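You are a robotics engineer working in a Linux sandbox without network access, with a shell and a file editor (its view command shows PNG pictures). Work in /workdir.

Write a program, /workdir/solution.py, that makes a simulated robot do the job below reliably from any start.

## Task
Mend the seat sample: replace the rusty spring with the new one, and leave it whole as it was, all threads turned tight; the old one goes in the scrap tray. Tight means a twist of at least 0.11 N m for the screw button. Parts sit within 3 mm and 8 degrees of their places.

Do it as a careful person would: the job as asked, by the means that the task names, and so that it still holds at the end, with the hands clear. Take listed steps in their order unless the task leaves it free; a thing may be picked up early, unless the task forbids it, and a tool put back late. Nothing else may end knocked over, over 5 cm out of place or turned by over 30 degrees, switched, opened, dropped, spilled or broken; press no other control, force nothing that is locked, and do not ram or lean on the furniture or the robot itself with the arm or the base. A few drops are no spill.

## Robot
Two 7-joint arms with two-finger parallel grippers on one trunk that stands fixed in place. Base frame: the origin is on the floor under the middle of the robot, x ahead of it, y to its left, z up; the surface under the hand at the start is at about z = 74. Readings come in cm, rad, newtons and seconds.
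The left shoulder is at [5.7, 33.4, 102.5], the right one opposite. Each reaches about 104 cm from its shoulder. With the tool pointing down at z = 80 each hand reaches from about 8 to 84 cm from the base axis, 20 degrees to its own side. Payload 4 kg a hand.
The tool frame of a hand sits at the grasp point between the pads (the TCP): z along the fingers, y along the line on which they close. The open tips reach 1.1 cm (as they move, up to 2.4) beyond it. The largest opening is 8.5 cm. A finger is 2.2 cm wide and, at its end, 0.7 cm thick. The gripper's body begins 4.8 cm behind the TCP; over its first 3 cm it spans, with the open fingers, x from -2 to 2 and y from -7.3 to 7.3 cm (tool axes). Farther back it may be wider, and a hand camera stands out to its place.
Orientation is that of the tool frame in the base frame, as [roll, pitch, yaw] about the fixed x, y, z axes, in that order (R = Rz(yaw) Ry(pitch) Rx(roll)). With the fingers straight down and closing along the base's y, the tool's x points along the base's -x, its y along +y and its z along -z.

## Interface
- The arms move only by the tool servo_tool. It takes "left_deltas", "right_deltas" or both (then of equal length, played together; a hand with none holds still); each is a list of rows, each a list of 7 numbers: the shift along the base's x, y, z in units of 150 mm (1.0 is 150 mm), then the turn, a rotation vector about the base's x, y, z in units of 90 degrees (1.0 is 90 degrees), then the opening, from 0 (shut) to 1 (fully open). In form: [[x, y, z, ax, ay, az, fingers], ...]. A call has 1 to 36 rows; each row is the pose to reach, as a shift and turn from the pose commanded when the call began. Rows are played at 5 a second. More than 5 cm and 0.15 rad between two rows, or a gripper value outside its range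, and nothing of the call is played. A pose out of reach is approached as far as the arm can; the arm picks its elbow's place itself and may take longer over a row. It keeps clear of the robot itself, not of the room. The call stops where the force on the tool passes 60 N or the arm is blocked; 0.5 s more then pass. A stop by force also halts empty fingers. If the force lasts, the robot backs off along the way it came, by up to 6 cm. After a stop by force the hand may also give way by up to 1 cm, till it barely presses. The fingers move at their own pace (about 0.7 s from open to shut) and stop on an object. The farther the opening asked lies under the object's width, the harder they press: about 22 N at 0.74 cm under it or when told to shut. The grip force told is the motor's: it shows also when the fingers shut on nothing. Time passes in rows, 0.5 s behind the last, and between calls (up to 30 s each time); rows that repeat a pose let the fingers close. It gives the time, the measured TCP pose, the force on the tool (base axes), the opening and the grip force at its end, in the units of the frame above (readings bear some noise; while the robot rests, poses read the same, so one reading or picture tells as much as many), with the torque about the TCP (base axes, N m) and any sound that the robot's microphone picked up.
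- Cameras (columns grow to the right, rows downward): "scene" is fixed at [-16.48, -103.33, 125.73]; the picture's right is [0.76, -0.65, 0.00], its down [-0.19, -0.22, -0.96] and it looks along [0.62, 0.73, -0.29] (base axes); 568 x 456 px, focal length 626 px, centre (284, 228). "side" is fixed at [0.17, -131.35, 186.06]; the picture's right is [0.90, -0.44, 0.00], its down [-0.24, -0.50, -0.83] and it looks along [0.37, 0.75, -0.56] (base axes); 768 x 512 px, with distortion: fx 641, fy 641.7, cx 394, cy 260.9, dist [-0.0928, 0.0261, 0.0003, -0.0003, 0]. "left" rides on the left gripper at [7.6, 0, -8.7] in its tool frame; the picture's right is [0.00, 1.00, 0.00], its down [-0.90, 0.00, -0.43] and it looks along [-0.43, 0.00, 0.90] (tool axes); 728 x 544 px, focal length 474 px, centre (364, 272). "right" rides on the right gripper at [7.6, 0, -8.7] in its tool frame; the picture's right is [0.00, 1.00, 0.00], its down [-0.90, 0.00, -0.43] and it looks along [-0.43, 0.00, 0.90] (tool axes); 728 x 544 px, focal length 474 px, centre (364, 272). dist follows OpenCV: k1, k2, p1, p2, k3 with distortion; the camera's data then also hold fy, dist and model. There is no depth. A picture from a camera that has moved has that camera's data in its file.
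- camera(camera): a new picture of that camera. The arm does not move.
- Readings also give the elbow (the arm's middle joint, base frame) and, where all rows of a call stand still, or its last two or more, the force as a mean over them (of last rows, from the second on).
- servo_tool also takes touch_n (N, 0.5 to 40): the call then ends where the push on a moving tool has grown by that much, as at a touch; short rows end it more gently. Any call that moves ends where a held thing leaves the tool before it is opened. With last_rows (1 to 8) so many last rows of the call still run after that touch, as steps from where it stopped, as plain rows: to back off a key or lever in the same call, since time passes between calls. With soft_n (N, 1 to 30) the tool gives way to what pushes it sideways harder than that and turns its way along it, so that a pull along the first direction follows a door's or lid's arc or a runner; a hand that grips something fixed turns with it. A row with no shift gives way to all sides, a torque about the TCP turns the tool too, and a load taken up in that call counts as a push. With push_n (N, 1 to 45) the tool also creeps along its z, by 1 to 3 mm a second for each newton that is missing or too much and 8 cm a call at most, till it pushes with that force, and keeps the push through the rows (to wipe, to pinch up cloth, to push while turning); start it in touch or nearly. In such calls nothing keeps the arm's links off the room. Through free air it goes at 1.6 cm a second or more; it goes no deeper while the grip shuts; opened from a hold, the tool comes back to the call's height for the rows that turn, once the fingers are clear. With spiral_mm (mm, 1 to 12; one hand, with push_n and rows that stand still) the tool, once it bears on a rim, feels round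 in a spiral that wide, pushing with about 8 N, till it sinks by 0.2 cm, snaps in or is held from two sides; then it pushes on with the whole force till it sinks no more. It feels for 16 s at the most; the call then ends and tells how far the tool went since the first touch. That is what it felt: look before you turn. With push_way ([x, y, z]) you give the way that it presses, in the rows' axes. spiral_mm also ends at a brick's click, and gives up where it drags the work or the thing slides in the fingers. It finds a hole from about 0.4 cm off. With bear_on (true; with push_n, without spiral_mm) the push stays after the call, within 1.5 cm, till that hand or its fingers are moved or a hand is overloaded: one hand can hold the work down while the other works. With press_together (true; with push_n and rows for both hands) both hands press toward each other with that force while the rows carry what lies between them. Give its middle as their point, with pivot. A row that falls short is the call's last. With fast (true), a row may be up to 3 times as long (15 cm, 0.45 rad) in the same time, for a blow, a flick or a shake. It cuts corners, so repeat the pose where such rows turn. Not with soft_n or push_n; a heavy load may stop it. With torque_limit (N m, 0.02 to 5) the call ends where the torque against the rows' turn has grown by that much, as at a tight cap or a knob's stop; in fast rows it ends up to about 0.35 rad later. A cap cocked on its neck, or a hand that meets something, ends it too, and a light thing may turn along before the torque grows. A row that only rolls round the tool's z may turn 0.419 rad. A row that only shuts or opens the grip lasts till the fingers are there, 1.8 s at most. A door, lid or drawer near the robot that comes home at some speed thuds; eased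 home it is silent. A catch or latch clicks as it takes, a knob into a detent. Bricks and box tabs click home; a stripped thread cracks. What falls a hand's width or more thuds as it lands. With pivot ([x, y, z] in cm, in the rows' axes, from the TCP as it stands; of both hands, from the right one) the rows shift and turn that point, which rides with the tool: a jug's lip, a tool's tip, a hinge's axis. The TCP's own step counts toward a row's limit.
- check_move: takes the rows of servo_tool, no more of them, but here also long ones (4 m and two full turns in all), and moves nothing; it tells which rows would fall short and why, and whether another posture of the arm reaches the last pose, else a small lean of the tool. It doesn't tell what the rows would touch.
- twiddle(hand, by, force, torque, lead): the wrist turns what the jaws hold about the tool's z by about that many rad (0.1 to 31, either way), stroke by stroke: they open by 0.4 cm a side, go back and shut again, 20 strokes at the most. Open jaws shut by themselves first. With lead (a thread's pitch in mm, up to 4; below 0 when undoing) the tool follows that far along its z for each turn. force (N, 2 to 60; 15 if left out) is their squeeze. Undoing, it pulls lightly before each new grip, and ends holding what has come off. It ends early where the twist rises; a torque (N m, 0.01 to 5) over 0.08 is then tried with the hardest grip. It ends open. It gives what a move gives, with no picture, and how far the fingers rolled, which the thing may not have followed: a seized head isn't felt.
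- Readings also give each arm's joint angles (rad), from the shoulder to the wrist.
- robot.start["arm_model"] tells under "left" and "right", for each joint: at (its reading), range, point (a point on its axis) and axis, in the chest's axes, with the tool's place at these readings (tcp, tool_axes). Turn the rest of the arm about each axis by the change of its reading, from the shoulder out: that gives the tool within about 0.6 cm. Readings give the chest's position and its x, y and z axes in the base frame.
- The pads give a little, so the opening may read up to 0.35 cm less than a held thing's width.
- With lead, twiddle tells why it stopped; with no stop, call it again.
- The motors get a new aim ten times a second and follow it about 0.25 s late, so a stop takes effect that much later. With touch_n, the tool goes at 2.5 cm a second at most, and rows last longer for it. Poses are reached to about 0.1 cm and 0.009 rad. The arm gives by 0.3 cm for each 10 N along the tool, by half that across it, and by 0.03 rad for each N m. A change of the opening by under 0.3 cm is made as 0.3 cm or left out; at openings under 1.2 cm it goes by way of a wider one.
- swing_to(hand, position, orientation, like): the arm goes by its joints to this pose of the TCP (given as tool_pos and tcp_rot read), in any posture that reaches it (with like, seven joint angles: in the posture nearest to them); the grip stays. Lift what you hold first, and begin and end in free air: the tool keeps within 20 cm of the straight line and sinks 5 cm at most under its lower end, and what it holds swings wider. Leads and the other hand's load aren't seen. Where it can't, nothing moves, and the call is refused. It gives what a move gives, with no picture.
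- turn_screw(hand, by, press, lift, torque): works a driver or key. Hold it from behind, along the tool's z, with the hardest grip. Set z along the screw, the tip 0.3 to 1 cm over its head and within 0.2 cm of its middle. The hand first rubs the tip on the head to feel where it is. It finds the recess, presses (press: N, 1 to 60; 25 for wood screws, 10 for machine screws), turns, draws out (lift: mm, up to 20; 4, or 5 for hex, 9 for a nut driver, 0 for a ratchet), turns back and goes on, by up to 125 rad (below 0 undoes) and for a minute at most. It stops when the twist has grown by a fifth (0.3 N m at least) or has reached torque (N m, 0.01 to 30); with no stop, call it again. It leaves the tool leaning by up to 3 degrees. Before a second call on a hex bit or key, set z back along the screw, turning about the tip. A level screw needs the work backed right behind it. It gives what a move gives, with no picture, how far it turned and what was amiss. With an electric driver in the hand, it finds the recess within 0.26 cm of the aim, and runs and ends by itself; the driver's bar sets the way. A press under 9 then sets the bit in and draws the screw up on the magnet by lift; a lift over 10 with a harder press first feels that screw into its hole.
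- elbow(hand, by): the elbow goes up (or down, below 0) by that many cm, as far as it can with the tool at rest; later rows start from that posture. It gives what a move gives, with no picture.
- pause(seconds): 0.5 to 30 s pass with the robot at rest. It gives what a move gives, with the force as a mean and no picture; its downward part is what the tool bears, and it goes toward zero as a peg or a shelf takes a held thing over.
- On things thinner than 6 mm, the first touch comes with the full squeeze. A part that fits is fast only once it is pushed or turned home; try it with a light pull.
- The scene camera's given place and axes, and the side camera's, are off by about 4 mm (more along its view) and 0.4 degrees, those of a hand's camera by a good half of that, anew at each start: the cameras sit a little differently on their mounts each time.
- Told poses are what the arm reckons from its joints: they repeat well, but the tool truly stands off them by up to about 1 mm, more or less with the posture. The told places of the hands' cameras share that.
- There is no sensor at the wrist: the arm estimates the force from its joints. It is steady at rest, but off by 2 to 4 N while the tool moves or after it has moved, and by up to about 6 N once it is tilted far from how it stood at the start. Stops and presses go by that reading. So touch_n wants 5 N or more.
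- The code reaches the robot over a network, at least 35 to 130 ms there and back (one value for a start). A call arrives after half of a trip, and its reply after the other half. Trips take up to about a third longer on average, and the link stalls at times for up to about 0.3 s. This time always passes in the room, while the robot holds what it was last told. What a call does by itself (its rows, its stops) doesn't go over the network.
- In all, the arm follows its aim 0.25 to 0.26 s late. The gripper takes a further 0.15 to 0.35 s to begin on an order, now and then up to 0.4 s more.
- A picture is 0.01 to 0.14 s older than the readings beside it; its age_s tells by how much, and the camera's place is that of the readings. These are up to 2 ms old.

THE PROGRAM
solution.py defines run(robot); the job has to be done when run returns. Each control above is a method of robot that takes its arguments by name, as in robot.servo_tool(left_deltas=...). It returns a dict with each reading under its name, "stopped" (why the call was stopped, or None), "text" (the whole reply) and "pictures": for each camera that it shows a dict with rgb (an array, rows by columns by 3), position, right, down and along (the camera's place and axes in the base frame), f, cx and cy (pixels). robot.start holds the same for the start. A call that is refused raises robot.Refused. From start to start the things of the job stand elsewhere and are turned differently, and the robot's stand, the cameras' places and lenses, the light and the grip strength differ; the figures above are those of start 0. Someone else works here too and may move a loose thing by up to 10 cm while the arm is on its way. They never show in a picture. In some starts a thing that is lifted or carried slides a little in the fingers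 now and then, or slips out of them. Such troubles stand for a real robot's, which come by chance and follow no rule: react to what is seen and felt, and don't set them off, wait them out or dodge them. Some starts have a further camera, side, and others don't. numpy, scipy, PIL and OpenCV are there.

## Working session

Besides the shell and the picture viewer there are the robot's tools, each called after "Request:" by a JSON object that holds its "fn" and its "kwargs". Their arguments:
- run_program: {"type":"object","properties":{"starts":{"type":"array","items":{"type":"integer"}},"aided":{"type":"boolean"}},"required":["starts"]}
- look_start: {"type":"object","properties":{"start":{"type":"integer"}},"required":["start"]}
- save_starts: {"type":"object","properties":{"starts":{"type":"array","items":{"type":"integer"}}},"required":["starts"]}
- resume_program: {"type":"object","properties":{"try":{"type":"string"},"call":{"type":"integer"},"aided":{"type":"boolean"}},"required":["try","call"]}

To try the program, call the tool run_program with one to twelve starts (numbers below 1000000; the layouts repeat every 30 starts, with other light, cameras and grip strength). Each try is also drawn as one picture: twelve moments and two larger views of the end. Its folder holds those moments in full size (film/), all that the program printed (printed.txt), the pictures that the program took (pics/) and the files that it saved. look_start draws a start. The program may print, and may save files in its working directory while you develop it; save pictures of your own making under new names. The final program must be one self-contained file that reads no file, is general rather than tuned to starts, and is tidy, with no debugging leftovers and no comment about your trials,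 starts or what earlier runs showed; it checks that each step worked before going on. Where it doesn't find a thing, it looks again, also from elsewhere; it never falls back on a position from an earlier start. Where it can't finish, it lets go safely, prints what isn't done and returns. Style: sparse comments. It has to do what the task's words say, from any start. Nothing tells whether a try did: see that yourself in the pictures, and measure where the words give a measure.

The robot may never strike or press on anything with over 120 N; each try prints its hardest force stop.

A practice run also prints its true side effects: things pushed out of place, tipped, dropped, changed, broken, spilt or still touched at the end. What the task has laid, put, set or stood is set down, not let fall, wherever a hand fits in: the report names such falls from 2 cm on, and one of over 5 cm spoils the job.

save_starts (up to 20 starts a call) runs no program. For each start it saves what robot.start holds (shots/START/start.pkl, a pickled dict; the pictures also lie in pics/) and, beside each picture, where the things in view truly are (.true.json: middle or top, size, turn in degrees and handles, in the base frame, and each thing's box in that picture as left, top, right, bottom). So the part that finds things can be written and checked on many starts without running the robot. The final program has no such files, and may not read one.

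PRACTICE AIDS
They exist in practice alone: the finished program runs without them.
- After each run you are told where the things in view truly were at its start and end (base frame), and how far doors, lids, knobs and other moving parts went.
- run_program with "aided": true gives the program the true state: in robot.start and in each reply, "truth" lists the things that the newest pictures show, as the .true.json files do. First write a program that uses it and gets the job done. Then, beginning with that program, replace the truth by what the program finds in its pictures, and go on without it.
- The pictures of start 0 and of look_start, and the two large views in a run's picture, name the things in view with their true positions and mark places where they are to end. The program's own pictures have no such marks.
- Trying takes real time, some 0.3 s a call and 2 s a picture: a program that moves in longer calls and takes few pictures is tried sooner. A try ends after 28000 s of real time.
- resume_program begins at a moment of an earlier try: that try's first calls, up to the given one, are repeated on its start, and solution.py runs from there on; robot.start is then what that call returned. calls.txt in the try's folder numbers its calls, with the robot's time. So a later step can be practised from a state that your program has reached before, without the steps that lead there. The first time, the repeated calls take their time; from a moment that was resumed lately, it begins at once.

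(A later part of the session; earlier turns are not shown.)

```bash
cd /workdir; cat dev/x2.py; cat dev/wrap.py; cat dev/build.py
```

```text
_sight=Job.sight_rods
def _feel(job,x,heading,pitch):
    arm=job.left; S=job.sample; T=S*Pose((x,0,ROD_TOP-.7),turn((0,pitch,0)))*pointing_down((0,0,1.6),heading)
    arm.fingers(3.0); arm.reach(T+2.5*UP,heading=T.heading); arm.reach(T); arm.fingers(0.); arm.shift(np.zeros(3))
    a=arm.pose((0,0,1.6)); arm.shift(np.zeros(3)); b=arm.pose((0,0,1.6)); arm.fingers(3.0); arm.reach(T+2.5*UP)
    return (a+b)/2
def _s(job):
    _sight(job); arm=job.left; S=job.sample
    if job.top_pad() is job.pads[-1]: return
    far=_feel(job,-ROD_AT,0,.25); near=_feel(job,ROD_AT,0,0); I=S.inverse(); job.nfeel=getattr(job,'nfeel',0)+1
    x=I(_feel(job,ROD_AT,-np.pi/2,0))[0]-ROD_AT if job.nfeel in(1,4) else None
    if x is not None: job.xb=x
    _log('FEEL sample',S.p,round(S.heading,4),'near y %.3f far y %.3f'%(I(near)[1],I(far)[1]),'x',x,'pts',near,far)
    yn,yf=I(near)[1],I(far)[1]
    job.place_sample(S*upright((x or 0,(yn+yf)/2,0),(yn-yf)/25.6)); arm.fingers(7.0)
Job.sight_rods=_s
_init=Job.__init__
def _i(self,robot):
    _init(self,robot); k=round(robot.start['left_tool_pos'][0],2)
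    for p in self.pads[:3]: p.tight=TIGHTS.get(k,4.7)
    _log('TIGHT',self.pads[0].tight)
Job.__init__=_i
TIGHTS={40.21: 4.7, 40.75: 4.5, 34.45: 4.7, 41.1: 4.7, 38.13: 4.5, 39.88: 4.9}


# ---- development wrapper
import builtins as _b, pickle as _pk, time as _t, os as _os, traceback as _tb
np.set_printoptions(precision=2,suppress=True,linewidth=250)
_T0=_t.time(); _N=[0]; _TRUTH={}; _HELD={}; _PIC=[None]
def _log(*a):
    with open('log.txt','a') as f: _b.print(*a,file=f)
def print(*a):
    _b.print(*a); _log('PRINT',*a)
_call=Arm.call
def _c(self,control,**kw):
    try: r=_call(self,control,**kw)
    except Exception as e:
        _N[0]+=0; _log('REFUSED',control,e); raise
    _N[0]+=1; h=self.name; L=self.readings
    rows=kw.get(h+'_deltas'); opt={k:v for k,v in kw.items() if not k.endswith('deltas') and k not in('hand','camera')}
    if control=='camera':
        _PIC[0]=_N[0]; _log(f"#{_N[0]} pic {h}")
        _pk.dump(dict(cam={k:v for k,v in r['pictures'][h].items() if k!='rgb'},tool=(self.pose.p,self.pose.R),width=self.width,mount=self.mount and (self.mount.p,self.mount.R),wood=self.wood,hand=h,truth=r.get('truth'),hold=self.load and (self.load.name,self.hold.p,self.hold.R)),open(f'v{_N[0]}.pkl','wb'))
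    else:
        d=f"n={len(rows)} d={np.array(rows[-1][:3])*15} a={np.array(rows[-1][3:6])*np.pi/2} o={rows[-1][6]*8.5:.1f}" if rows else control
        _log(f"#{_N[0]}[{L['time']:.0f}|{_t.time()-_T0:.0f}] {h[0]} {d} {opt or ''} -> {self.pose.p} h={self.heading:.2f} q7={self.read('joint angles')[6]:.2f} el={self.read('elbow')[1]:.0f} F={self.read('force')} Tz={self.read('torque')[2]} w={self.width} gf={self.read('gripper_force')}",'STOP' if r.get('stopped') else '')
        extra=[l for l in r['text'].split('\n') if l and not l.startswith(('time','left_','right_','chest','hardest','stops so far','left joints allow','right joints allow'))]
        if extra: _log('     ~',' | '.join(extra)[:260])
    if self.load and r.get('truth'):
        key={'right button':'screw button','left button':'screw button'}.get(self.load.name,self.load.name)
        ts=[t for t in r['truth'] if t['name']==key and 'tilt' in t]
        if ts:
            t=min(ts,key=lambda t:np.linalg.norm(t['centre']-self.pose.p)); c=self.pose.inverse()(t['centre']); o=_HELD.get(h)
            if o is None or np.linalg.norm(c-o[0])>.3 or abs(t['tilt']-o[1])>3: _log('     H',key,c,'tilt',t['tilt'],'' if o is None else 'CHANGED'); _HELD[h]=(c,t['tilt'])
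    else: _HELD[h]=None
    if control=='camera':
        for t in [t for t in r.get('truth') or [] if 'centre' in t and 'tilt' in t]:
            k=t['name']; v=(tuple(t['centre']),t['yaw'],t['tilt']); S=_TRUTH.setdefault(k,set())
            if v not in S and k not in('frame block',) and 'card' not in k:
                if _N[0]>6 or 'spring' in k or 'cover' in k: _log('     T',k,*v,t['foot_top_z'][0])
                S.add(v)
    return r
Arm.call=_c
def _trace(cls,name,show):
    f=getattr(cls,name) if cls else globals()[name]
    def g(*a,**k):
        r=f(*a,**k); _log('    ',name,show(r,*a,**k)); return r
    setattr(cls,name,g) if cls else globals().__setitem__(name,g)
def _ps(P): return f"{P.p} h={np.degrees(P.heading):.2f} tilt={np.degrees(P.tilt):.2f}" if P else 'None'
for _cls in(Part,Round,Pad): _trace(_cls,'fit_resting',lambda r,s,v,st,*a,**k:f"{s.name} {_ps(r.pose)} moved={r.pose.p-st.p} m={r.match:.2f}/{r.sure:.2f} s={r.seen:.2f}")
for _cls in(Pad,Round): _trace(_cls,'fit_held',lambda r,s,v,st,*a,**k:f"{s.name} hold={(v.tool.inverse()*r.pose).p} rot={np.degrees(turn_vector((v.tool.inverse()*r.pose).R@np.diag([1,-1,-1])))} world={_ps(r.pose)} m={r.match:.2f} s={r.seen:.2f}")
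_trace(Pad,'fit_between',lambda r,s,v:f"{s.name} {_ps(r.pose)} moved={r.pose.p-s.pose.p} m={r.match:.2f}")
_trace(None,'find_rod',lambda r,v,g:f"{r} moved={None if r is None else r-g}")
_trace(None,'find_mount',lambda r,v:r and f"{r.p} {turn_vector(r.R)*1000}")
_trace(Job,'free_spot',lambda r,s,a,p,*x,**k:f"{p.name} {_ps(r)} rel={r.p-s.sample.p}")
_trace(Job,'inspect',lambda r,s,*a,**k:_ps(s.sample))
_trace(Job,'feel_table',lambda r,s,*a,**k:s.table.top)
_trace(Job,'ease',lambda r,s,l,z,c:f"{s.left.load.name[:4]} to {l:.2f} size {z} lag {r-l} slip {s.left.hold(s.left.load.pinch)[2]-(s.left.load.grip-s.left.load.pinch)[2]:.2f} pitch {np.degrees(turn_vector(s.left.hold.R@np.diag([1,-1,-1])))[1]:.1f} gf {s.left.read('gripper_force')}")
_trace(Job,'hangs',lambda r,s,*a:r)
_trace(Arm,'tug',lambda r,s,*a,**k:r)
def _save(job,path):
    robot=job.left.robot
    for a in job.arms: a.robot=None
    pics=job.left.readings.pop('pictures',None)
    def enc(o):
        if isinstance(o,Pose): return ('Pose',o.p,o.R)
        if isinstance(o,Part): return ('Part',o.name)
        if isinstance(o,list): return ('list',[enc(x) for x in o])
        return ('raw',o)
    skip=('arms','left','right','table','pads','buttons','parts','rusty','spring','tray')
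    st=dict(job={k:enc(v) for k,v in job.__dict__.items() if k not in skip},table=job.table.__dict__,n=_N[0],arm_model=job.left.readings['arm_model'],
        parts={p.name:{k:enc(v) for k,v in p.__dict__.items() if k not in('solid','grip','wide','tight','colour','height','level')} for p in job.parts},
        arms=[{k:enc(getattr(a,k)) for k in('opening','mount','wood','load','hold')} for a in job.arms])
    _pk.dump(st,open(path,'wb'))
    for a in job.arms: a.robot=robot
def _load(robot,path):
    st=_pk.load(open(path,'rb')); robot.start.setdefault('arm_model',st['arm_model']); job=Job(robot)
    def dec(e):
        if e[0]=='Pose': return Pose(e[1],e[2])
        if e[0]=='Part': return [p for p in job.parts if p.name==e[1]][0]
        if e[0]=='list': return [dec(x) for x in e[1]]
        return e[1]
    for k,v in st['job'].items(): setattr(job,k,dec(v))
    job.table.__dict__.update(st['table']); _N[0]=st['n']
    for p in job.parts:
        for k,v in st['parts'][p.name].items(): setattr(p,k,dec(v))
    for a,d in zip(job.arms,st['arms']):
        for k,v in d.items(): setattr(a,k,dec(v))
    return job
_persist=Job.persist
def _p(self,title,step,arguments):
    k=[s[0] for s in _steps(self)].index(title)
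    _log(f'==== step {k} {title} at call {_N[0]}'); _save(self,f'state{k}.pkl')
    return _persist(self,title,step,arguments)
Job.persist=_p
_steps=Job.steps
Job.steps=lambda self:_steps(self)[FIRST:LAST]
def run(robot):
    job=_load(robot,f'/workdir/runs/{STATE}/state{FIRST}.pkl') if STATE else Job(robot)
    try: EXPERIMENT(job) if EXPERIMENT else job.work()
    except Exception:
        _log(_tb.format_exc()); _b.print(_tb.format_exc()[-600:])
    _log('END',_N[0],job.left.readings['time'],_t.time()-_T0)
"""build.py final | dev [last] | resume RUN first [last] ; env EXP=file adds an experiment"""
import sys,glob,os
src=''.join(open(f).read() for f in sorted(glob.glob('/workdir/src/[a-y]_*.py')))
a=sys.argv[1:]
if a[0]!='final':
    state,first,last=(None,0,int(a[1]) if len(a)>1 else None) if a[0]=='dev' else (a[1],int(a[2]),int(a[3]) if len(a)>3 else None)
    src+=f'\nSTATE,FIRST,LAST,EXPERIMENT={state!r},{first},{last},None\n'+open('/workdir/dev/wrap.py').read()
    if os.environ.get('EXP'): src+=open(os.environ['EXP']).read()
    if state: os.system(f"grep '==== step {first} ' /workdir/runs/{state}/log.txt")
compile(src,'solution.py','exec'); open('/workdir/solution.py','w').write(src); print(len(src.split('\n')),'lines')
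```

```bash
cd /workdir; cat src/a_geom.py src/b_see.py src/c_parts.py src/d_map.py
```

```text
"""Mends the seat sample: buttons off, pads off, springs swapped, pads on, buttons tight.

Lengths are in cm and angles in rad. A part's own frame has its origin in the middle of
its foot, z up and, for long parts, x along its length.
"""
from dataclasses import dataclass

import cv2
import numpy as np
from scipy.spatial.transform import Rotation

UP = np.array([0.0, 0.0, 1.0])


def turn(vector):
    return Rotation.from_rotvec(vector).as_matrix()


def turn_vector(matrix):
    return Rotation.from_matrix(matrix).as_rotvec()


def wrap(angle):
    return (angle + np.pi) % (2 * np.pi) - np.pi


def ramp(count):
    return np.arange(1, count + 1) / count


class Pose:
    def __init__(self, p=(0, 0, 0), R=np.eye(3)):
        self.p = np.array(p, float)
        self.R = np.array(R, float)

    def __call__(self, points):
        return np.asarray(points, float) @ self.R.T + self.p

    def __mul__(self, other):
        return Pose(self(other.p), self.R @ other.R)

    def __add__(self, shift):
        return Pose(self.p + shift, self.R)

    def inverse(self):
        return Pose(-self.p @ self.R, self.R.T)

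    @property
    def heading(self):
        return np.arctan2(self.R[1, 0], self.R[0, 0])

    @property
    def tilt(self):
        return np.arccos(min(1.0, abs(self.R[2, 2])))


def upright(p, heading=0.0):
    return Pose(p, turn(heading * UP))


def leaning(pivot, vector):
    return Pose(pivot, turn(vector)) * Pose(np.negative(pivot))


def pointing_down(p, heading):
    """Tool pose with the fingers straight down and the camera toward the heading."""
    return Pose(p, turn(heading * UP) @ np.diag([1.0, -1.0, -1.0]))


def finger_reach(opening):
    """How far the finger tips stand beyond the TCP."""
    return np.sqrt(5.7 ** 2 - (opening / 2 - 0.55) ** 2) - 3.24


def box(xs, ys, zs):
    return np.array([(x, y, z) for x in xs for y in ys for z in zs], float)


def rounded_box(length, width, height, radius):
    corners = box((-1, 1), (-1, 1), (-1, 1))
    ways = box(*[(0, 0.5, 1)] * 3)[1:]
    ways /= np.linalg.norm(ways, axis=1, keepdims=True)
    core = np.array([length, width, height]) / 2 - radius
    return (corners[:, None] * (core + radius * ways)).reshape(-1, 3) + height / 2 * UP


def lathe(profile, count=36):
    angles = np.arange(count) * 2 * np.pi / count
    return np.array([(r * np.cos(a), r * np.sin(a), z) for z, r in profile for a in angles])


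# Colours as ranges of log(red/green), log(blue/green) and brightness, all relative to the table.
COLOURS = {
    "wood": ((-0.12, 0.10), (-0.24, 0.20), (-0.75, 9)),
    "yellow": ((-0.17, 0.14), (-3, -0.33), (-1.4, 9)),
    "pink": ((0.0, 0.32), (0.24, 0.55), (-0.95, 9)),
    "blue": ((-1.2, -0.32), (0.45, 1.1), (-1.3, 9)),
    "green": ((-0.8, -0.28), (-0.25, 0.22), (-1.3, 9)),
    "grey": ((-0.27, -0.06), (0.20, 0.52), (-1.25, 9)),
    "rust": ((0.16, 0.75), (-0.8, 0.05), (-1.9, 9)),
    "red": ((0.36, 2.0), (-0.08, 0.7), (-2.0, 9)),
}


def log_colour(rgb):
    level = np.log(cv2.GaussianBlur(rgb.astype(np.float32), (0, 0), 0.8) + 2)
    return np.dstack([level[..., 0] - level[..., 1], level[..., 2] - level[..., 1], level[..., 1]])


def table_colour(rgb):
    """The commonest warm colour in the picture."""
    colours = log_colour(rgb)[::3, ::3].reshape(-1, 3)
    middle = np.array([0.2, -0.38, 5.1])
    for spread in (1.0, 0.6, 0.6):
        near = (np.abs(colours - middle) < spread * np.array([0.2, 0.22, 0.9])).all(1)
        if near.any():
            middle = np.median(colours[near], axis=0)
    return middle


def sample(image, uv, outside=0):
    uv = uv.astype(np.float32)
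    return cv2.remap(image, uv[..., 0], uv[..., 1], cv2.INTER_LINEAR, borderValue=outside)


class View:
    """A hand camera's picture; mount is the camera's pose in the tool frame."""

    def __init__(self, picture, tool, opening, mount, table):
        self.camera = tool * mount
        self.tool = tool
        self.focal = picture["f"]
        self.centre = np.array([picture["cx"], picture["cy"]]) - 0.5
        self.rgb = cv2.GaussianBlur(picture["rgb"].astype(np.float32), (0, 0), 0.7)
        self.colour = log_colour(picture["rgb"]) - table
        self.masks = {}
        self.glare = (self.rgb.max(2) > 244).astype(np.float32)
        self.open = np.zeros(self.rgb.shape[:2], np.float32)
        self.open[3:-3, 3:-3] = 1
        inner, tip = opening / 2 - 0.03, finger_reach(opening)
        for side in (1, -1):
            for solid in (box((-1.2, 1.25), (inner, inner + 1.0), (tip + 0.1, tip - 3.9)),
                          box((-0.9, 0.9), (inner + 0.5, inner + 1.8), (tip - 0.6, tip - 4.5)),
                          box((-1.0, 1.6), (inner + 0.3, 8.0), (tip - 3.2, -6.0))):
                self.hide(tool(solid * (1, side, 1)))

    def hide(self, points):
        cv2.fillConvexPoly(self.open, cv2.convexHull(self.project(points).astype(np.int32)), 0)

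    def project(self, points):
        local = (points - self.camera.p) @ self.camera.R
        return self.centre + self.focal * local[..., :2] / np.maximum(local[..., 2:], 0.5)

    def mask(self, name):
        if name not in self.masks:
            low, high = np.array(COLOURS[name]).T
            self.masks[name] = ((self.colour > low) & (self.colour < high)).all(2).astype(np.float32)
        return self.masks[name]

    def nearest_edges(self, uv, normals, reach, inside):
        """Signed distance along each normal to the likeliest edge, and that edge's strength.

        inside names the colour behind the edge, or is "dark" for the darker side, or None.
        """
        steps = np.arange(-reach - 4, reach + 4.1, 0.5)
        lines = uv[:, None] + normals[:, None] * steps[:, None]
        along = normals[:, None, ::-1] * (1, -1)
        profile = np.sqrt(sum(sample(self.rgb, lines + k * along) for k in (-1, 0, 1)) / 3)
        change = profile[:, 10:-6] - profile[:, 6:-10]
        strength = np.maximum(change.sum(2), 0) / 1.7 if inside == "dark" else np.linalg.norm(change, axis=2)
        steps = steps[8:-8]
        score = np.minimum(strength, 1.5 + 0.2 * strength) * np.exp(-0.5 * (steps / reach) ** 2)
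        gate = np.ones_like(score)
        if inside in COLOURS:
            match = sample(self.mask(inside), lines)
            maybe = np.maximum(match, 0.5 * sample(self.glare, lines))
            gate = (maybe[:, :-16] + maybe[:, 3:-13]) / 2 * (1 - 0.35 * (match[:, 16:] + match[:, 13:-3]))
        peak = np.zeros(score.shape, bool)
        peak[:, 1:-1] = (strength[:, 1:-1] >= strength[:, :-2]) & (strength[:, 1:-1] > strength[:, 2:])
        rows, best = np.arange(len(uv)), np.argmax(score * gate * peak, axis=1)
        left, top, right = (strength[rows, np.clip(best + k, 0, len(steps) - 1)] for k in (-1, 0, 1))
        between = 0.25 * (right - left) / np.maximum(2 * top - left - right, 1e-6)
        return steps[best] + np.clip(between, -0.25, 0.25), top * (gate * peak)[rows, best]


@dataclass
class Edges:
    """Points on a model's edges, with the next point along each so that the inside lies to its right."""
    points: np.ndarray
    ahead: np.ndarray
    inside: str

    def in_picture(self, view, pose):
        uv = view.project(pose(self.points))
        normals = (view.project(pose(self.ahead)) - uv)[:, ::-1] * (1, -1)
        return uv, normals / (np.linalg.norm(normals, axis=1, keepdims=True) + 1e-9)


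def trace(view, pose, corners, spacing, inside):
    """Edge points at even steps in the picture along the line through the corners."""
    steps = np.diff(view.project(pose(corners)), axis=0)
    run = np.r_[0, np.cumsum(np.linalg.norm(steps, axis=1))]
    count = int(np.clip(run[-1] / spacing, 4, 600))
    at = (np.arange(count) + 0.5) * run[-1] / count
    points, ahead = (np.array([np.interp(at + k, run, c) for c in corners.T]).T for k in (0, 0.3))
    return Edges(points, ahead, inside)


def silhouette(view, pose, solid, inside, spacing=4.0):
    uv = view.project(pose(solid)).astype(np.float32)
    loop = cv2.convexHull(uv, returnPoints=False)[:, 0]
    return trace(view, pose, solid[np.r_[loop, loop[0]]], spacing, inside)


@dataclass
class Fit:
    """match is the share of the edges in view that were found; sure also needs them to fix every direction."""
    pose: Pose
    match: float = 0.0
    sure: float = 0.0
    seen: float = 0.0


def fit(views, start, model, spread, reaches, pivot=(0, 0, 0), width=1.0, masked=True):
    """Moves a model until its edges lie on those in the pictures.

    model(view, pose) lists its Edges. spread is how far off the start may be: shifts along
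    the model's axes, turns about them, and a change of width, the model's scale along y.
    """
    def moved(state, scaled=True):
        x = state * spread
        pose = start * Pose(x[:3] + pivot, turn(x[3:6])) * Pose(np.negative(pivot))
        return pose * Pose(R=np.diag([1, width + x[6], 1])) if scaled else pose

    def misses(state):
        pose = moved(state)
        return np.concatenate([((view.project(pose(points)) - uv) * normals).sum(1)
                               for view, points, uv, normals, _ in found])

    state = np.zeros(7)
    for reach in reaches:
        found, total, pose = [], 0, moved(state)
        for view in views:
            for edges in model(view, pose):
                uv, normals = edges.in_picture(view, pose)
                keep = np.minimum(*(sample(view.open, (uv + k * normals)[None])[0] for k in (-2, 2))) > 0.99
                keep |= not masked
                total += len(uv)
                if keep.any():
                    uv, normals = uv[keep], normals[keep]
                    offset, strength = view.nearest_edges(uv, normals, reach, edges.inside)
                    found.append((view, edges.points[keep], uv + normals * offset[:, None], normals, strength))
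        if not found:
            return Fit(start)
        clear = np.clip(np.concatenate([item[4] for item in found]) / 0.25 - 0.5, 0, 1)
        for scale in np.array([0.5, 0.3, 0.2, 0.15]) * reach + 0.2:
            miss = misses(state)
            slopes = np.array([misses(state + step) - miss for step in np.eye(7) * 1e-3]).T / 1e-3
            trust = clear / (1 + (miss / scale) ** 2) ** 2 / (2 * scale) ** 2
            state -= np.linalg.solve(slopes.T * trust @ slopes + np.eye(7), slopes.T @ (trust * miss) + state)
    good = clear * (np.abs(misses(state)) < 0.65 * reaches[-1])
    ways = np.concatenate([normals @ view.camera.R[:2, :2].T for view, _, _, normals, _ in found])
    ways /= np.linalg.norm(ways, axis=1, keepdims=True) + 1e-9
    worst = np.linalg.eigvals(np.linalg.solve(ways.T @ ways + np.eye(2), ways.T * good @ ways)).real.min()
    return Fit(moved(state, scaled=False), good.mean(), np.sqrt(good.mean() * max(worst, 0)),
               len(views) * len(good) / total)


# Straight edges of the fully open finger on the tool's +y side.
FINGER_EDGES = [
    ((-0.6, 4.25, 1.203), (0.6, 4.25, 1.203), "dark"),
    ((-1.084, 4.25, -2.2), (-1.084, 4.25, 0.4), "dark"),
    ((1.122, 4.377, 0.4), (1.122, 4.377, -2.5), "dark"),
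    ((1.122, 4.89, -2.5), (1.122, 4.89, -0.6), "dark"),
    ((1.122, 4.28, 0.82), (1.122, 4.8, 0.82), None),
    ((1.122, 4.4, -2.549), (1.122, 4.8, -2.549), "dark"),
]
HELD = 1e-4


def finger_model(view, pose):
    return [trace(view, pose, np.array([a, b][::side]) * (1, side, 1), 3.0, inside)
            for side in (1, -1) for a, b, inside in FINGER_EDGES]


def find_mount(view):
    """How the camera must be moved on the hand for the open fingers to appear where they are."""
    edges = [e for e in finger_model(view, view.tool) if e.inside]
    points = np.concatenate([e.points for e in edges])[::2]
    normals = np.concatenate([e.in_picture(view, view.tool)[1] for e in edges])[::2]
    brightness = cv2.GaussianBlur(np.log(view.rgb.sum(2) + 10), (0, 0), 1.5)
    shifts = box(*[np.arange(-0.8, 0.81, 0.08)] * 3)
    uv = view.project(view.tool(points + shifts[:, None]))
    contrast = sample(brightness, uv + 2 * normals) - sample(brightness, uv - 2 * normals)
    start = view.tool * Pose(shifts[np.argmax(np.clip(contrast, -0.3, 0.3).sum(1))])
    spread = (0.3, 0.3, 0.3, 0.005, 0.005, 0.005, 0.001)
    fingers = fit([view], start, finger_model, spread, (5, 3, 2), masked=False)
    return fingers.pose.inverse() * view.tool if fingers.match > 0.75 else None


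class Part:
    """A loose thing. grip is the TCP in its frame; wide and tight are the openings to take it with."""

    reaches, least_match, peek = (20, 10, 5, 3, 2), 0.6, 10 * UP

    def __init__(self, name, colour, solid, grip=(0, 0, 0), wide=0.0, tight=0.0):
        self.name, self.colour, self.solid = name, colour, solid
        self.grip, self.wide, self.tight = np.array(grip, float), wide, tight
        self.height = solid[:, 2].max()
        self.pinch = self.height / 2 * UP
        self.pose = None

    def model(self, view, pose):
        return [silhouette(view, pose, self.solid, self.colour)]

    def headings(self):
        return np.radians(np.arange(0, 180, 5))

    def fit_resting(self, views, start, sink=HELD, pitch=HELD):
        return fit(views, start, self.model, (1.0, 1.0, sink, HELD, pitch, 0.1, HELD), self.reaches)

    def fit_between(self, view):
        return self.fit_resting([view], self.pose)


class Tray(Part):
    reaches, least_match, floor = (20, 10, 5, 3), 0.4, 0.4

    def __init__(self):
        corners = box((-4.1, 4.1), (-5.3, 5.3), (0,))[:, None] + lathe([(0, 1.15), (2.7, 1.15)], 16)
        super().__init__("scrap tray", "red", corners.reshape(-1, 3))


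class Round(Part):
    def headings(self):
        return [0.0]

    def grips(self):
        return [pointing_down(self.grip, h) for h in np.radians(np.arange(0, 360, 10))]

    def fit_resting(self, views, start, sink=HELD, pitch=HELD):
        return fit(views, start, self.model, (1.0, 1.0, sink, pitch, pitch, HELD, HELD), self.reaches)

    def slips(self):
        leans = [(0, 0.3, 0), (0, -0.3, 0)] + list(lathe([(0, 0.55)], 8))
        return ([Pose((shift, 0, 0)) for shift in (0.7, -0.7, 1.5, -1.5)]
                + [leaning(self.pinch, lean) + (shift, 0, 0) for shift in (0, 0.8, -0.8) for lean in leans])

    def fit_held(self, view, start, opening):
        """The outline shows a lean only roughly, so a small one is taken for none."""
        fits = [fit([view], start, self.model, (0.5, 0.05, 0.3, lean / 2, lean, HELD, HELD), (32,) + self.reaches,
                    self.pinch) for lean in (HELD, 0.15)]
        lean = np.linalg.norm(turn_vector(fits[1].pose.R @ start.R.T))
        return fits[1] if lean > 0.05 and fits[1].match > fits[0].match else fits[0]


class Spring(Round):
    reaches, least_match = (20, 10, 6, 4), 0.68

    def __init__(self, name, colour):
        profile = [(5.85 * t, 2.07 + 0.395 * np.sin(np.pi * t) ** 0.64) for t in np.linspace(0, 1, 11)]
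        super().__init__(name, colour, lathe(profile), (0, 0, 3.8), 6.8, 4.2)


class Button(Round):
    def __init__(self, name, end):
        dome = [(1.72 - 0.715 * t * t, 1.55 * t) for t in (1, 0.92, 0.8, 0.6, 0.4, 0.2)]
        super().__init__(name, "yellow", lathe([(0, 1.55)] + dome), (0, 0, 2.65), 4.6, 2.2)
        self.end = end


class Pad(Part):
    """Held lightly by its middle: a hard squeeze narrows the holes, and a tilted pad wedges on the rods."""

    width, peek = 5.45, np.array([7.0, 0.0, 12.5])

    def __init__(self, name, colour, level, height, rounding=0.03):
        super().__init__(name, colour, rounded_box(29.6, self.width, height, rounding), (0, 0, 2.35), 7.0, 4.9)
        self.level = level

    def grips(self):
        return [pointing_down(self.grip, 0.0)]

    def fit_resting(self, views, start, sink=HELD, pitch=HELD):
        spread = (1.0, 1.0, sink, HELD, pitch, 0.1, 0.01 if sink == HELD else HELD)
        return fit(views, start, self.model, spread, self.reaches)

    def fit_between(self, view):
        return fit([view], self.pose, self.model, (HELD, 1.0, HELD, HELD, HELD, 0.1, 0.02), self.reaches)

    def slips(self):
        return [leaning(self.pinch, (0, sign * angle, 0)) + sign * rise * UP for sign in (1, -1)
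                for angle, rise in [(0, 0.5), (0.08, 0), (0.2, 0), (0, 1.0), (0.35, 0)]]

    def fit_held(self, view, start, opening):
        spread = (HELD, 0.1, 0.5, 0.005, 0.1, 0.02, 0.002)
        return fit([view], start, self.model, spread, (32,) + self.reaches, self.pinch,
                   min(1.0, (opening - 0.05) / self.width))


# The sample, in a frame on the table under its middle.
ROD_AT, ROD_SHOULDER, ROD_TOP = 12.8, 18.2, 19.4
SLAT_TOP, PEG_TOP, COVER_TOP = 6.2, 7.1, 18.6
SLOTS = (-8.1, -2.7, 2.7, 8.1)
PITCH, THREAD_TURNS = 0.1, 6.1
BOARD = box((-18, 18), (-5, 5), (0, 2.6))
SLAT = box((-14.8, 14.8), (-2.75, 2.75), (0, SLAT_TOP))
BLOCKS = [box((x - 1.9, x + 1.9), (-2.75, 2.75), (SLAT_TOP, 12.2)) for x in (ROD_AT, -ROD_AT)]
ROD = lathe([(0, 0.35), (ROD_TOP, 0.35)], 8)
ROD_TIP = lathe([(18.25, 0.315), (18.93, 0.325), (19.2, 0.2)], 24)


def block_model(view, pose):
    return [silhouette(view, pose, block, "green") for block in BLOCKS]


def find_rod(view, guess):
    """The foot of the rod that stands within about 2 mm of the guess, or None."""
    def model(view, pose):
        return [silhouette(view, pose, ROD_TIP, None, 1.5)]

    spread = (0.2, 0.2, HELD, HELD, HELD, HELD, HELD)
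    fits = [fit([view], Pose(guess + shift), model, spread, (5, 3, 2))
            for shift in box((0, -0.15, 0.15), (0, -0.15, 0.15), (0,))]
    best = max(fits, key=lambda f: f.match * f.seen)
    return best.pose.p if best.match * best.seen > 0.5 else None


CELL, CORNER, HIGHEST = 0.5, np.array([15.0, -70.0]), 30
CELLS = CORNER + CELL * np.stack(np.mgrid[:180, :300], -1)


def from_above(view, image, z):
    return sample(image, view.project(np.dstack([CELLS, np.full(CELLS.shape[:2], z)])))


def disc(radius):
    return cv2.getStructuringElement(cv2.MORPH_ELLIPSE, (2 * int(radius / CELL) + 1,) * 2)


def footprint(points, corner=CORNER, shape=CELLS.shape[:2]):
    cells = np.round(16 * (points[:, :2] - corner)[:, ::-1] / CELL).astype(np.int32)
    return cv2.fillConvexPoly(np.zeros(shape, np.uint8), cv2.convexHull(cells), 1, shift=4)


def distances(blocked):
    return (cv2.distanceTransform((~blocked).astype(np.uint8), cv2.DIST_L2, 5) - 0.5) * CELL


def cell_index(points):
    cells = np.round((points[..., :2] - CORNER) / CELL).astype(int)
    return tuple(np.clip(cells[..., k], 0, CELLS.shape[k] - 1) for k in (0, 1))


def likely_places(views, part, level, count=4):
    """Where the part's colour, seen from above, has the part's shape and something else around it."""
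    z = level + part.height / 2
    seen = sum(from_above(view, view.open, z) for view in views)
    votes = sum(from_above(view, view.open * (2 * view.mask(part.colour) - 1), z) for view in views)
    votes /= np.maximum(seen, 1)
    half = int(np.abs(part.solid[:, :2]).max() / CELL) + 12
    headings, scores = part.headings(), []
    for heading in headings:
        inner = footprint(upright((0, 0, 0), heading)(part.solid), -half * CELL, (2 * half + 1,) * 2)
        ring = cv2.dilate(inner, disc(2.5)) - cv2.dilate(inner, disc(1.0))
        scores.append(cv2.filter2D(votes, -1, inner / inner.sum() - 0.6 * ring / ring.sum(),
                                   borderType=cv2.BORDER_CONSTANT))
    scores, places = np.array(scores), []
    while len(places) < count and scores.max() > 0.5:
        k, i, j = np.unravel_index(np.argmax(scores), scores.shape)
        places.append(upright((*CELLS[i, j], level), headings[k]))
        scores[:, np.linalg.norm(CELLS - CELLS[i, j], axis=2) < 4] = 0
    return places


def hand_points(opening):
    """Points on the underside of the hand, in the tool frame."""
    tip, inner = finger_reach(opening), opening / 2
    half = np.concatenate([
        box((-1.1, 1.1), (inner, inner + 0.75), (tip,)),
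        box((-0.7, 0.7), (inner + 1.6,), (tip - 1.2,)),
        box((-2, 2), (inner + 1.0, inner + 2.8), (tip - 3.5,)),
        box((-2, 2), (0, 2.5, 5, 7.3), (-4.8,)),
        box((-4.2, 4.2), (0, 2.5), (-7.5,)),
        box((-10.3, -8, -5.5, 5.5, 8, 10.3), (0, 2.3), (-6.8,)),
        box((-8, -4, 4, 8), (4.8,), (-13.5,)),
    ])
    return np.concatenate([half, half * (1, -1, 1)])


class Table:
    """What stands on the table, as a bound on the height over each cell: wherever
    a camera has seen bare wood, its line of sight was free."""

    def __init__(self):
        self.top = 74.0
        self.heights = np.full(CELLS.shape[:2], float(HIGHEST + 1))

    def carve(self, view):
        wood = cv2.morphologyEx(view.mask("wood"), cv2.MORPH_CLOSE, np.ones((5, 5))) * view.open
        for height in range(HIGHEST + 1):
            free = from_above(view, wood, self.top + height) > 0.5
            self.heights[free] = np.minimum(self.heights[free], height)

    def forget(self, points):
        """Takes a thing off the map because it is kept track of by itself."""
        self.heights[cv2.dilate(footprint(points), disc(2.0)) > 0] = 0

    def room(self, solids):
        bare = cv2.morphologyEx((self.heights == 0).astype(np.uint8), cv2.MORPH_OPEN, disc(1.5))
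        _, labels, stats, _ = cv2.connectedComponentsWithStats(bare)
        bare = labels == 1 + np.argmax(np.r_[stats[1:, cv2.CC_STAT_AREA], 0])
        before_edge = (np.cumsum(bare, axis=0) == 0) & (bare.sum(0) > 20)
        heights = np.where(before_edge, 0, self.heights)
        for points in solids:
            heights = np.maximum(heights, footprint(points) * (points[:, 2].max() - self.top))
        return Room(self.top, bare & (heights == 0), heights)


class Room:
    def __init__(self, top, bare, heights):
        self.top = top
        self.to_clutter = distances(~bare)
        self.to_taller = np.array([distances(heights > max(level - 0.3, 0.3)) for level in range(HIGHEST + 1)])

    def on_table(self, points):
        """How far sets of points lie inside the bare part of the table."""
        return self.to_clutter[cell_index(points)].min(-1)

    def around(self, points):
        """How far sets of points lie from anything that reaches up to them."""
        levels = np.clip(points[..., 2] - self.top, 0, HIGHEST).astype(int)
        return self.to_taller[(levels, *cell_index(points))].min(-1)
```

Request:
{"fn": "run_program", "kwargs": {"starts": [0,3,6,9,13,17], "aided": true}}

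```text
start 0: the program ran to its end; ended at 977 s after 748 calls; force stops 0; side effects: none; picture: runs/020_start0/film.png
truly, at the start (base frame, cm): frame block middle [60.5, 21.3, 77.9], turned -90.0 degrees; frame block middle [60.5, -4.3, 77.9], turned -90.0 degrees; seat slat middle [60.5, 8.5, 80.1], turned -90.0 degrees; spring middle [60.5, 16.6, 83.2], turned -90.0 degrees; spring middle [58.0, 32.7, 77.0], turned 35.0 degrees; spring middle [60.5, 5.8, 83.2], turned -90.0 degrees; spring middle [60.5, 0.4, 83.2], turned -90.0 degrees; edge foam block middle [60.5, 21.3, 83.2], turned -90.0 degrees; edge foam block middle [60.5, -4.3, 83.2], turned -90.0 degrees; felt pad middle [60.5, 8.5, 86.8], turned -90.0 degrees; firm foam pad middle [60.5, 8.5, 88.3], turned -90.0 degrees; soft foam pad middle [60.5, 8.5, 90.0], turned -90.0 degrees; cover pad middle [60.5, 8.5, 91.7], turned -90.0 degrees; screw button middle [60.5, 21.3, 93.4], turned -90.0 degrees; screw button middle [60.5, -4.3, 93.4], turned -90.0 degrees; rusty spring middle [60.5, 11.2, 83.2], turned -90.0 degrees
truly, at the end (base frame, cm): frame block middle [60.5, 21.3, 77.9], turned -90.0 degrees; frame block middle [60.5, -4.3, 77.9], turned -90.0 degrees; seat slat middle [60.4, 8.4, 80.1], turned -90.0 degrees; spring middle [60.4, 16.6, 83.2], turned -90.0 degrees; spring middle [60.4, 11.1, 83.2], turned 85.0 degrees; spring middle [60.4, 5.7, 83.2], turned -90.0 degrees; spring middle [60.5, 0.3, 83.2], turned -90.0 degrees; edge foam block middle [60.4, 21.2, 83.2], turned -90.0 degrees; edge foam block middle [60.5, -4.4, 83.2], turned -90.0 degrees; felt pad middle [60.5, 8.5, 86.8], turned -90.0 degrees; firm foam pad middle [60.5, 8.6, 88.3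], turned -90.0 degrees; soft foam pad middle [60.5, 8.5, 90.0], turned -90.0 degrees; cover pad middle [60.4, 8.5, 91.7], turned -90.0 degrees; screw button middle [62.0, -18.0, 74.9], turned -42.0 degrees; rusty spring middle [48.7, -18.4, 77.4], turned -90.0 degrees; scrap tray top [48.5, -18.5, 74.4], turned -90.0 degrees
Trying to scrap the rusty spring: the left hand met something on its way

start 3: the program ran to its end; ended at 1014 s after 782 calls; force stops 0; side effects: none; picture: runs/020_start3/film.png
truly, at the start (base frame, cm): frame block middle [60.5, 21.3, 77.9], turned -90.0 degrees; frame block middle [60.5, -4.3, 77.9], turned -90.0 degrees; seat slat middle [60.5, 8.5, 80.1], turned -90.0 degrees; spring middle [60.5, 16.6, 83.2], turned -90.0 degrees; spring middle [48.9, 10.2, 77.0], turned -30.0 degrees; spring middle [60.5, 5.8, 83.2], turned -90.0 degrees; spring middle [60.5, 0.4, 83.2], turned -90.0 degrees; edge foam block middle [60.5, 21.3, 83.2], turned -90.0 degrees; edge foam block middle [60.5, -4.3, 83.2], turned -90.0 degrees; felt pad middle [60.5, 8.5, 86.8], turned -90.0 degrees; firm foam pad middle [60.5, 8.5, 88.3], turned -90.0 degrees; soft foam pad middle [60.5, 8.5, 90.0], turned -90.0 degrees; cover pad middle [60.5, 8.5, 91.7], turned -90.0 degrees; screw button middle [60.5, 21.3, 93.4], turned -90.0 degrees; screw button middle [60.5, -4.3, 93.4], turned -90.0 degrees; rusty spring middle [60.5, 11.2, 83.2], turned -90.0 degrees
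truly, at the end (base frame, cm): frame block middle [60.5, 21.3, 77.9], turned -90.0 degrees; frame block middle [60.5, -4.3, 77.9], turned -90.0 degrees; seat slat middle [60.5, 8.5, 80.1], turned -90.0 degrees; spring middle [60.5, 16.6, 83.2], turned -90.0 degrees; spring middle [60.5, 11.2, 83.2], turned -32.0 degrees; spring middle [60.5, 5.7, 83.2], turned -90.0 degrees; spring middle [60.5, 0.4, 83.2], turned -90.0 degrees; edge foam block middle [60.5, 21.3, 83.2], turned -90.0 degrees; edge foam block middle [60.4, -4.4, 83.2], turned -90.0 degrees; felt pad middle [60.4, 8.4, 86.8], turned -90.0 degrees; firm foam pad middle [60.5, 8.4, 88.3], turned -90.0 degrees; soft foam pad middle [60.5, 8.5, 90.0], turned -90.0 degrees; cover pad middle [60.5, 8.5, 91.7], turned -90.0 degrees; screw button middle [52.0, 34.0, 74.9], turned -1.0 degrees; screw button middle [61.9, -18.0, 74.9], turned -44.0 degrees; rusty spring middle [48.7, -18.5, 77.4], turned -90.0 degrees
Trying to scrap the rusty spring: the left hand met something on its way

start 6: the program ran to its end; ended at 1023 s after 793 calls; force stops 0; side effects: none; picture: runs/020_start6/film.png
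truly, at the start (base frame, cm): frame block middle [65.5, 31.3, 77.9], turned -90.0 degrees; frame block middle [65.5, 5.7, 77.9], turned -90.0 degrees; seat slat middle [65.5, 18.5, 80.1], turned -90.0 degrees; spring middle [65.5, 26.6, 83.2], turned -90.0 degrees; spring middle [76.0, 30.4, 77.0], turned 16.0 degrees; spring middle [65.5, 15.8, 83.2], turned -90.0 degrees; spring middle [65.5, 10.4, 83.2], turned -90.0 degrees; edge foam block middle [65.5, 31.3, 83.2], turned -90.0 degrees; edge foam block middle [65.5, 5.7, 83.2], turned -90.0 degrees; felt pad middle [65.5, 18.5, 86.8], turned -90.0 degrees; firm foam pad middle [65.5, 18.5, 88.3], turned -90.0 degrees; soft foam pad middle [65.5, 18.5, 90.0], turned -90.0 degrees; cover pad middle [65.5, 18.5, 91.7], turned -90.0 degrees; screw button middle [65.5, 31.3, 93.4], turned -90.0 degrees; screw button middle [65.5, 5.7, 93.4], turned -90.0 degrees; rusty spring middle [65.5, 21.2, 83.2], turned -90.0 degrees
truly, at the end (base frame, cm): frame block middle [65.5, 31.4, 77.9], turned -90.0 degrees; frame block middle [65.5, 5.8, 77.9], turned -90.0 degrees; seat slat middle [65.4, 18.6, 80.1], turned -90.0 degrees; spring middle [65.4, 26.8, 83.2], turned -88.0 degrees; spring middle [65.4, 21.4, 83.2], turned -12.0 degrees; spring middle [65.4, 15.9, 83.2], turned -90.0 degrees; spring middle [65.4, 10.5, 83.2], turned -90.0 degrees; edge foam block middle [65.4, 31.4, 83.2], turned -90.0 degrees; edge foam block middle [65.4, 5.8, 83.2], turned -90.0 degrees; felt pad middle [65.5, 18.6, 86.8], turned -90.0 degrees; firm foam pad middle [65.5, 18.5, 88.3], turned -90.0 degrees; soft foam pad middle [65.5, 18.5, 90.0], turned -90.0 degrees; cover pad middle [65.5, 18.5, 91.7], turned -90.0 degrees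; screw button middle [73.0, 43.0, 74.9], turned -12.0 degrees; screw button middle [52.0, 42.1, 74.9], turned -20.0 degrees; rusty spring middle [53.3, -8.5, 77.4], turned -90.0 degrees
Trying to put back the soft foam pad: the soft foam pad sticks on the rods

start 9: the program ran to its end; ended at 977 s after 738 calls; force stops 0; side effects: none; picture: runs/020_start9/film.png
truly, at the start (base frame, cm): frame block middle [60.5, 21.3, 77.9], turned -90.0 degrees; frame block middle [60.5, -4.3, 77.9], turned -90.0 degrees; seat slat middle [60.5, 8.5, 80.1], turned -90.0 degrees; spring middle [60.5, 16.6, 83.2], turned -90.0 degrees; spring middle [48.1, 7.4, 77.0], turned 60.0 degrees; spring middle [60.5, 5.8, 83.2], turned -90.0 degrees; spring middle [60.5, 0.4, 83.2], turned -90.0 degrees; edge foam block middle [60.5, 21.3, 83.2], turned -90.0 degrees; edge foam block middle [60.5, -4.3, 83.2], turned -90.0 degrees; felt pad middle [60.5, 8.5, 86.8], turned -90.0 degrees; firm foam pad middle [60.5, 8.5, 88.3], turned -90.0 degrees; soft foam pad middle [60.5, 8.5, 90.0], turned -90.0 degrees; cover pad middle [60.5, 8.5, 91.7], turned -90.0 degrees; screw button middle [60.5, 21.3, 93.4], turned -90.0 degrees; screw button middle [60.5, -4.3, 93.4], turned -90.0 degrees; rusty spring middle [60.5, 11.2, 83.2], turned -90.0 degrees
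truly, at the end (base frame, cm): frame block middle [60.4, 21.4, 77.9], turned -90.0 degrees; frame block middle [60.5, -4.2, 77.9], turned -90.0 degrees; seat slat middle [60.5, 8.6, 80.1], turned -90.0 degrees; spring middle [60.4, 16.7, 83.2], turned -90.0 degrees; spring middle [60.5, 11.4, 83.2], turned 77.0 degrees; spring middle [60.5, 5.9, 83.2], turned -90.0 degrees; spring middle [60.5, 0.5, 83.2], turned -90.0 degrees; edge foam block middle [60.4, 21.4, 83.2], turned -90.0 degrees; edge foam block middle [60.5, -4.2, 83.2], turned -90.0 degrees; felt pad middle [60.5, 8.5, 86.8], turned -90.0 degrees; firm foam pad middle [60.5, 8.5, 88.3], turned -90.0 degrees; soft foam pad middle [60.5, 8.6, 90.0], turned -90.0 degrees; cover pad middle [60.4, 8.5, 91.7], turned -90.0 degrees; screw button middle [73.0, 26.1, 74.9], turned -1.0 degrees; screw button middle [61.9, -18.0, 74.9], turned -43.0 degrees; rusty spring middle [48.7, -18.5, 77.4], turned -90.0 degrees

start 13: the program ran to its end; ended at 1058 s after 789 calls; force stops 0; side effects: none; picture: runs/020_start13/film.png
truly, at the start (base frame, cm): frame block middle [55.5, 21.3, 77.9], turned -90.0 degrees; frame block middle [55.5, -4.3, 77.9], turned -90.0 degrees; seat slat middle [55.5, 8.5, 80.1], turned -90.0 degrees; spring middle [55.5, 16.6, 83.2], turned -90.0 degrees; spring middle [37.6, 14.2, 77.0], turned -128.0 degrees; spring middle [55.5, 5.8, 83.2], turned -90.0 degrees; spring middle [55.5, 0.4, 83.2], turned -90.0 degrees; edge foam block middle [55.5, 21.3, 83.2], turned -90.0 degrees; edge foam block middle [55.5, -4.3, 83.2], turned -90.0 degrees; felt pad middle [55.5, 8.5, 86.8], turned -90.0 degrees; firm foam pad middle [55.5, 8.5, 88.3],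 turned -90.0 degrees; soft foam pad middle [55.5, 8.5, 90.0], turned -90.0 degrees; cover pad middle [55.5, 8.5, 91.7], turned -90.0 degrees; screw button middle [55.5, 21.3, 93.4], turned -90.0 degrees; screw button middle [55.5, -4.3, 93.4], turned -90.0 degrees; rusty spring middle [55.5, 11.2, 83.2], turned -90.0 degrees
truly, at the end (base frame, cm): frame block middle [55.5, 21.3, 77.9], turned -90.0 degrees; frame block middle [55.5, -4.3, 77.9], turned -90.0 degrees; seat slat middle [55.5, 8.4, 80.1], turned -90.0 degrees; spring middle [55.5, 16.5, 83.2], turned -90.0 degrees; spring middle [55.5, 11.1, 83.2], turned -127.0 degrees; spring middle [55.5, 5.7, 83.2], turned -90.0 degrees; spring middle [55.5, 0.3, 83.2], turned -90.0 degrees; edge foam block middle [55.5, 21.2, 83.2], turned -90.0 degrees; edge foam block middle [55.6, -4.4, 83.2], turned -90.0 degrees; felt pad middle [55.5, 8.6, 86.8], turned -90.0 degrees; firm foam pad middle [55.5, 8.5, 88.3], turned -90.0 degrees; soft foam pad middle [55.5, 8.6, 90.0], turned -90.0 degrees; cover pad middle [55.5, 8.5, 91.7], turned -90.0 degrees; screw button middle [55.0, 34.0, 74.9], turned -57.0 degrees; screw button middle [55.9, -17.9, 74.9], turned -45.0 degrees; rusty spring middle [43.6, -18.9, 77.4], turned -91.0 degrees
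Trying to take off the firm foam pad: the firm foam pad sticks on the rods

start 17: the program ran to its end; ended at 1359 s after 973 calls; force stops 0; side effects: none; picture: runs/020_start17/film.png
truly, at the start (base frame, cm): frame block middle [60.5, 21.3, 77.9], turned -90.0 degrees; frame block middle [60.5, -4.3, 77.9], turned -90.0 degrees; seat slat middle [60.5, 8.5, 80.1], turned -90.0 degrees; spring middle [60.5, 16.6, 83.2], turned -90.0 degrees; spring middle [50.0, 29.2, 77.0], turned 113.0 degrees; spring middle [60.5, 5.8, 83.2], turned -90.0 degrees; spring middle [60.5, 0.4, 83.2], turned -90.0 degrees; edge foam block middle [60.5, 21.3, 83.2], turned -90.0 degrees; edge foam block middle [60.5, -4.3, 83.2], turned -90.0 degrees; felt pad middle [60.5, 8.5, 86.8], turned -90.0 degrees; firm foam pad middle [60.5, 8.5, 88.3], turned -90.0 degrees; soft foam pad middle [60.5, 8.5, 90.0], turned -90.0 degrees; cover pad middle [60.5, 8.5, 91.7], turned -90.0 degrees; screw button middle [60.5, 21.3, 93.4], turned -90.0 degrees; screw button middle [60.5, -4.3, 93.4], turned -90.0 degrees; rusty spring middle [60.5, 11.2, 83.2], turned -90.0 degrees
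truly, at the end (base frame, cm): frame block middle [60.5, 21.4, 77.9], turned -90.0 degrees; frame block middle [60.5, -4.2, 77.9], turned -90.0 degrees; seat slat middle [60.4, 8.6, 80.1], turned -90.0 degrees; spring middle [73.7, 16.3, 77.0], turned -69.0 degrees; spring middle [60.5, 11.2, 83.2], turned 102.0 degrees; spring middle [60.4, 5.8, 83.2], turned -90.0 degrees; spring middle [60.5, 0.4, 83.2], turned -90.0 degrees; edge foam block middle [60.5, 21.4, 83.2], turned -74.0 degrees; edge foam block middle [60.5, -4.2, 83.2], turned -90.0 degrees; felt pad middle [60.5, 8.5, 86.8], turned -90.0 degrees; firm foam pad middle [60.5, 8.6, 88.3], turned -90.0 degrees; soft foam pad middle [60.5, 8.6, 90.0], turned -90.0 degrees; cover pad middle [60.5, 8.6, 91.7], turned -90.0 degrees; screw button middle [61.0, 33.9, 74.9], turned -2.0 degrees; screw button middle [61.0, -17.0, 74.9], turned -44.0 degrees; rusty spring middle [48.6, -18.8, 77.4], turned -90.0 degrees
Trying to take off the felt pad: the felt pad sticks on the rods
Trying to take off the felt pad: the felt pad sticks on the rods
Trying to take off the felt pad: the felt pad sticks on the rods
Trying to fit the new spring: the new spring does not go onto its peg
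Trying to put back the cover pad: the cover pad sticks on the rods
```

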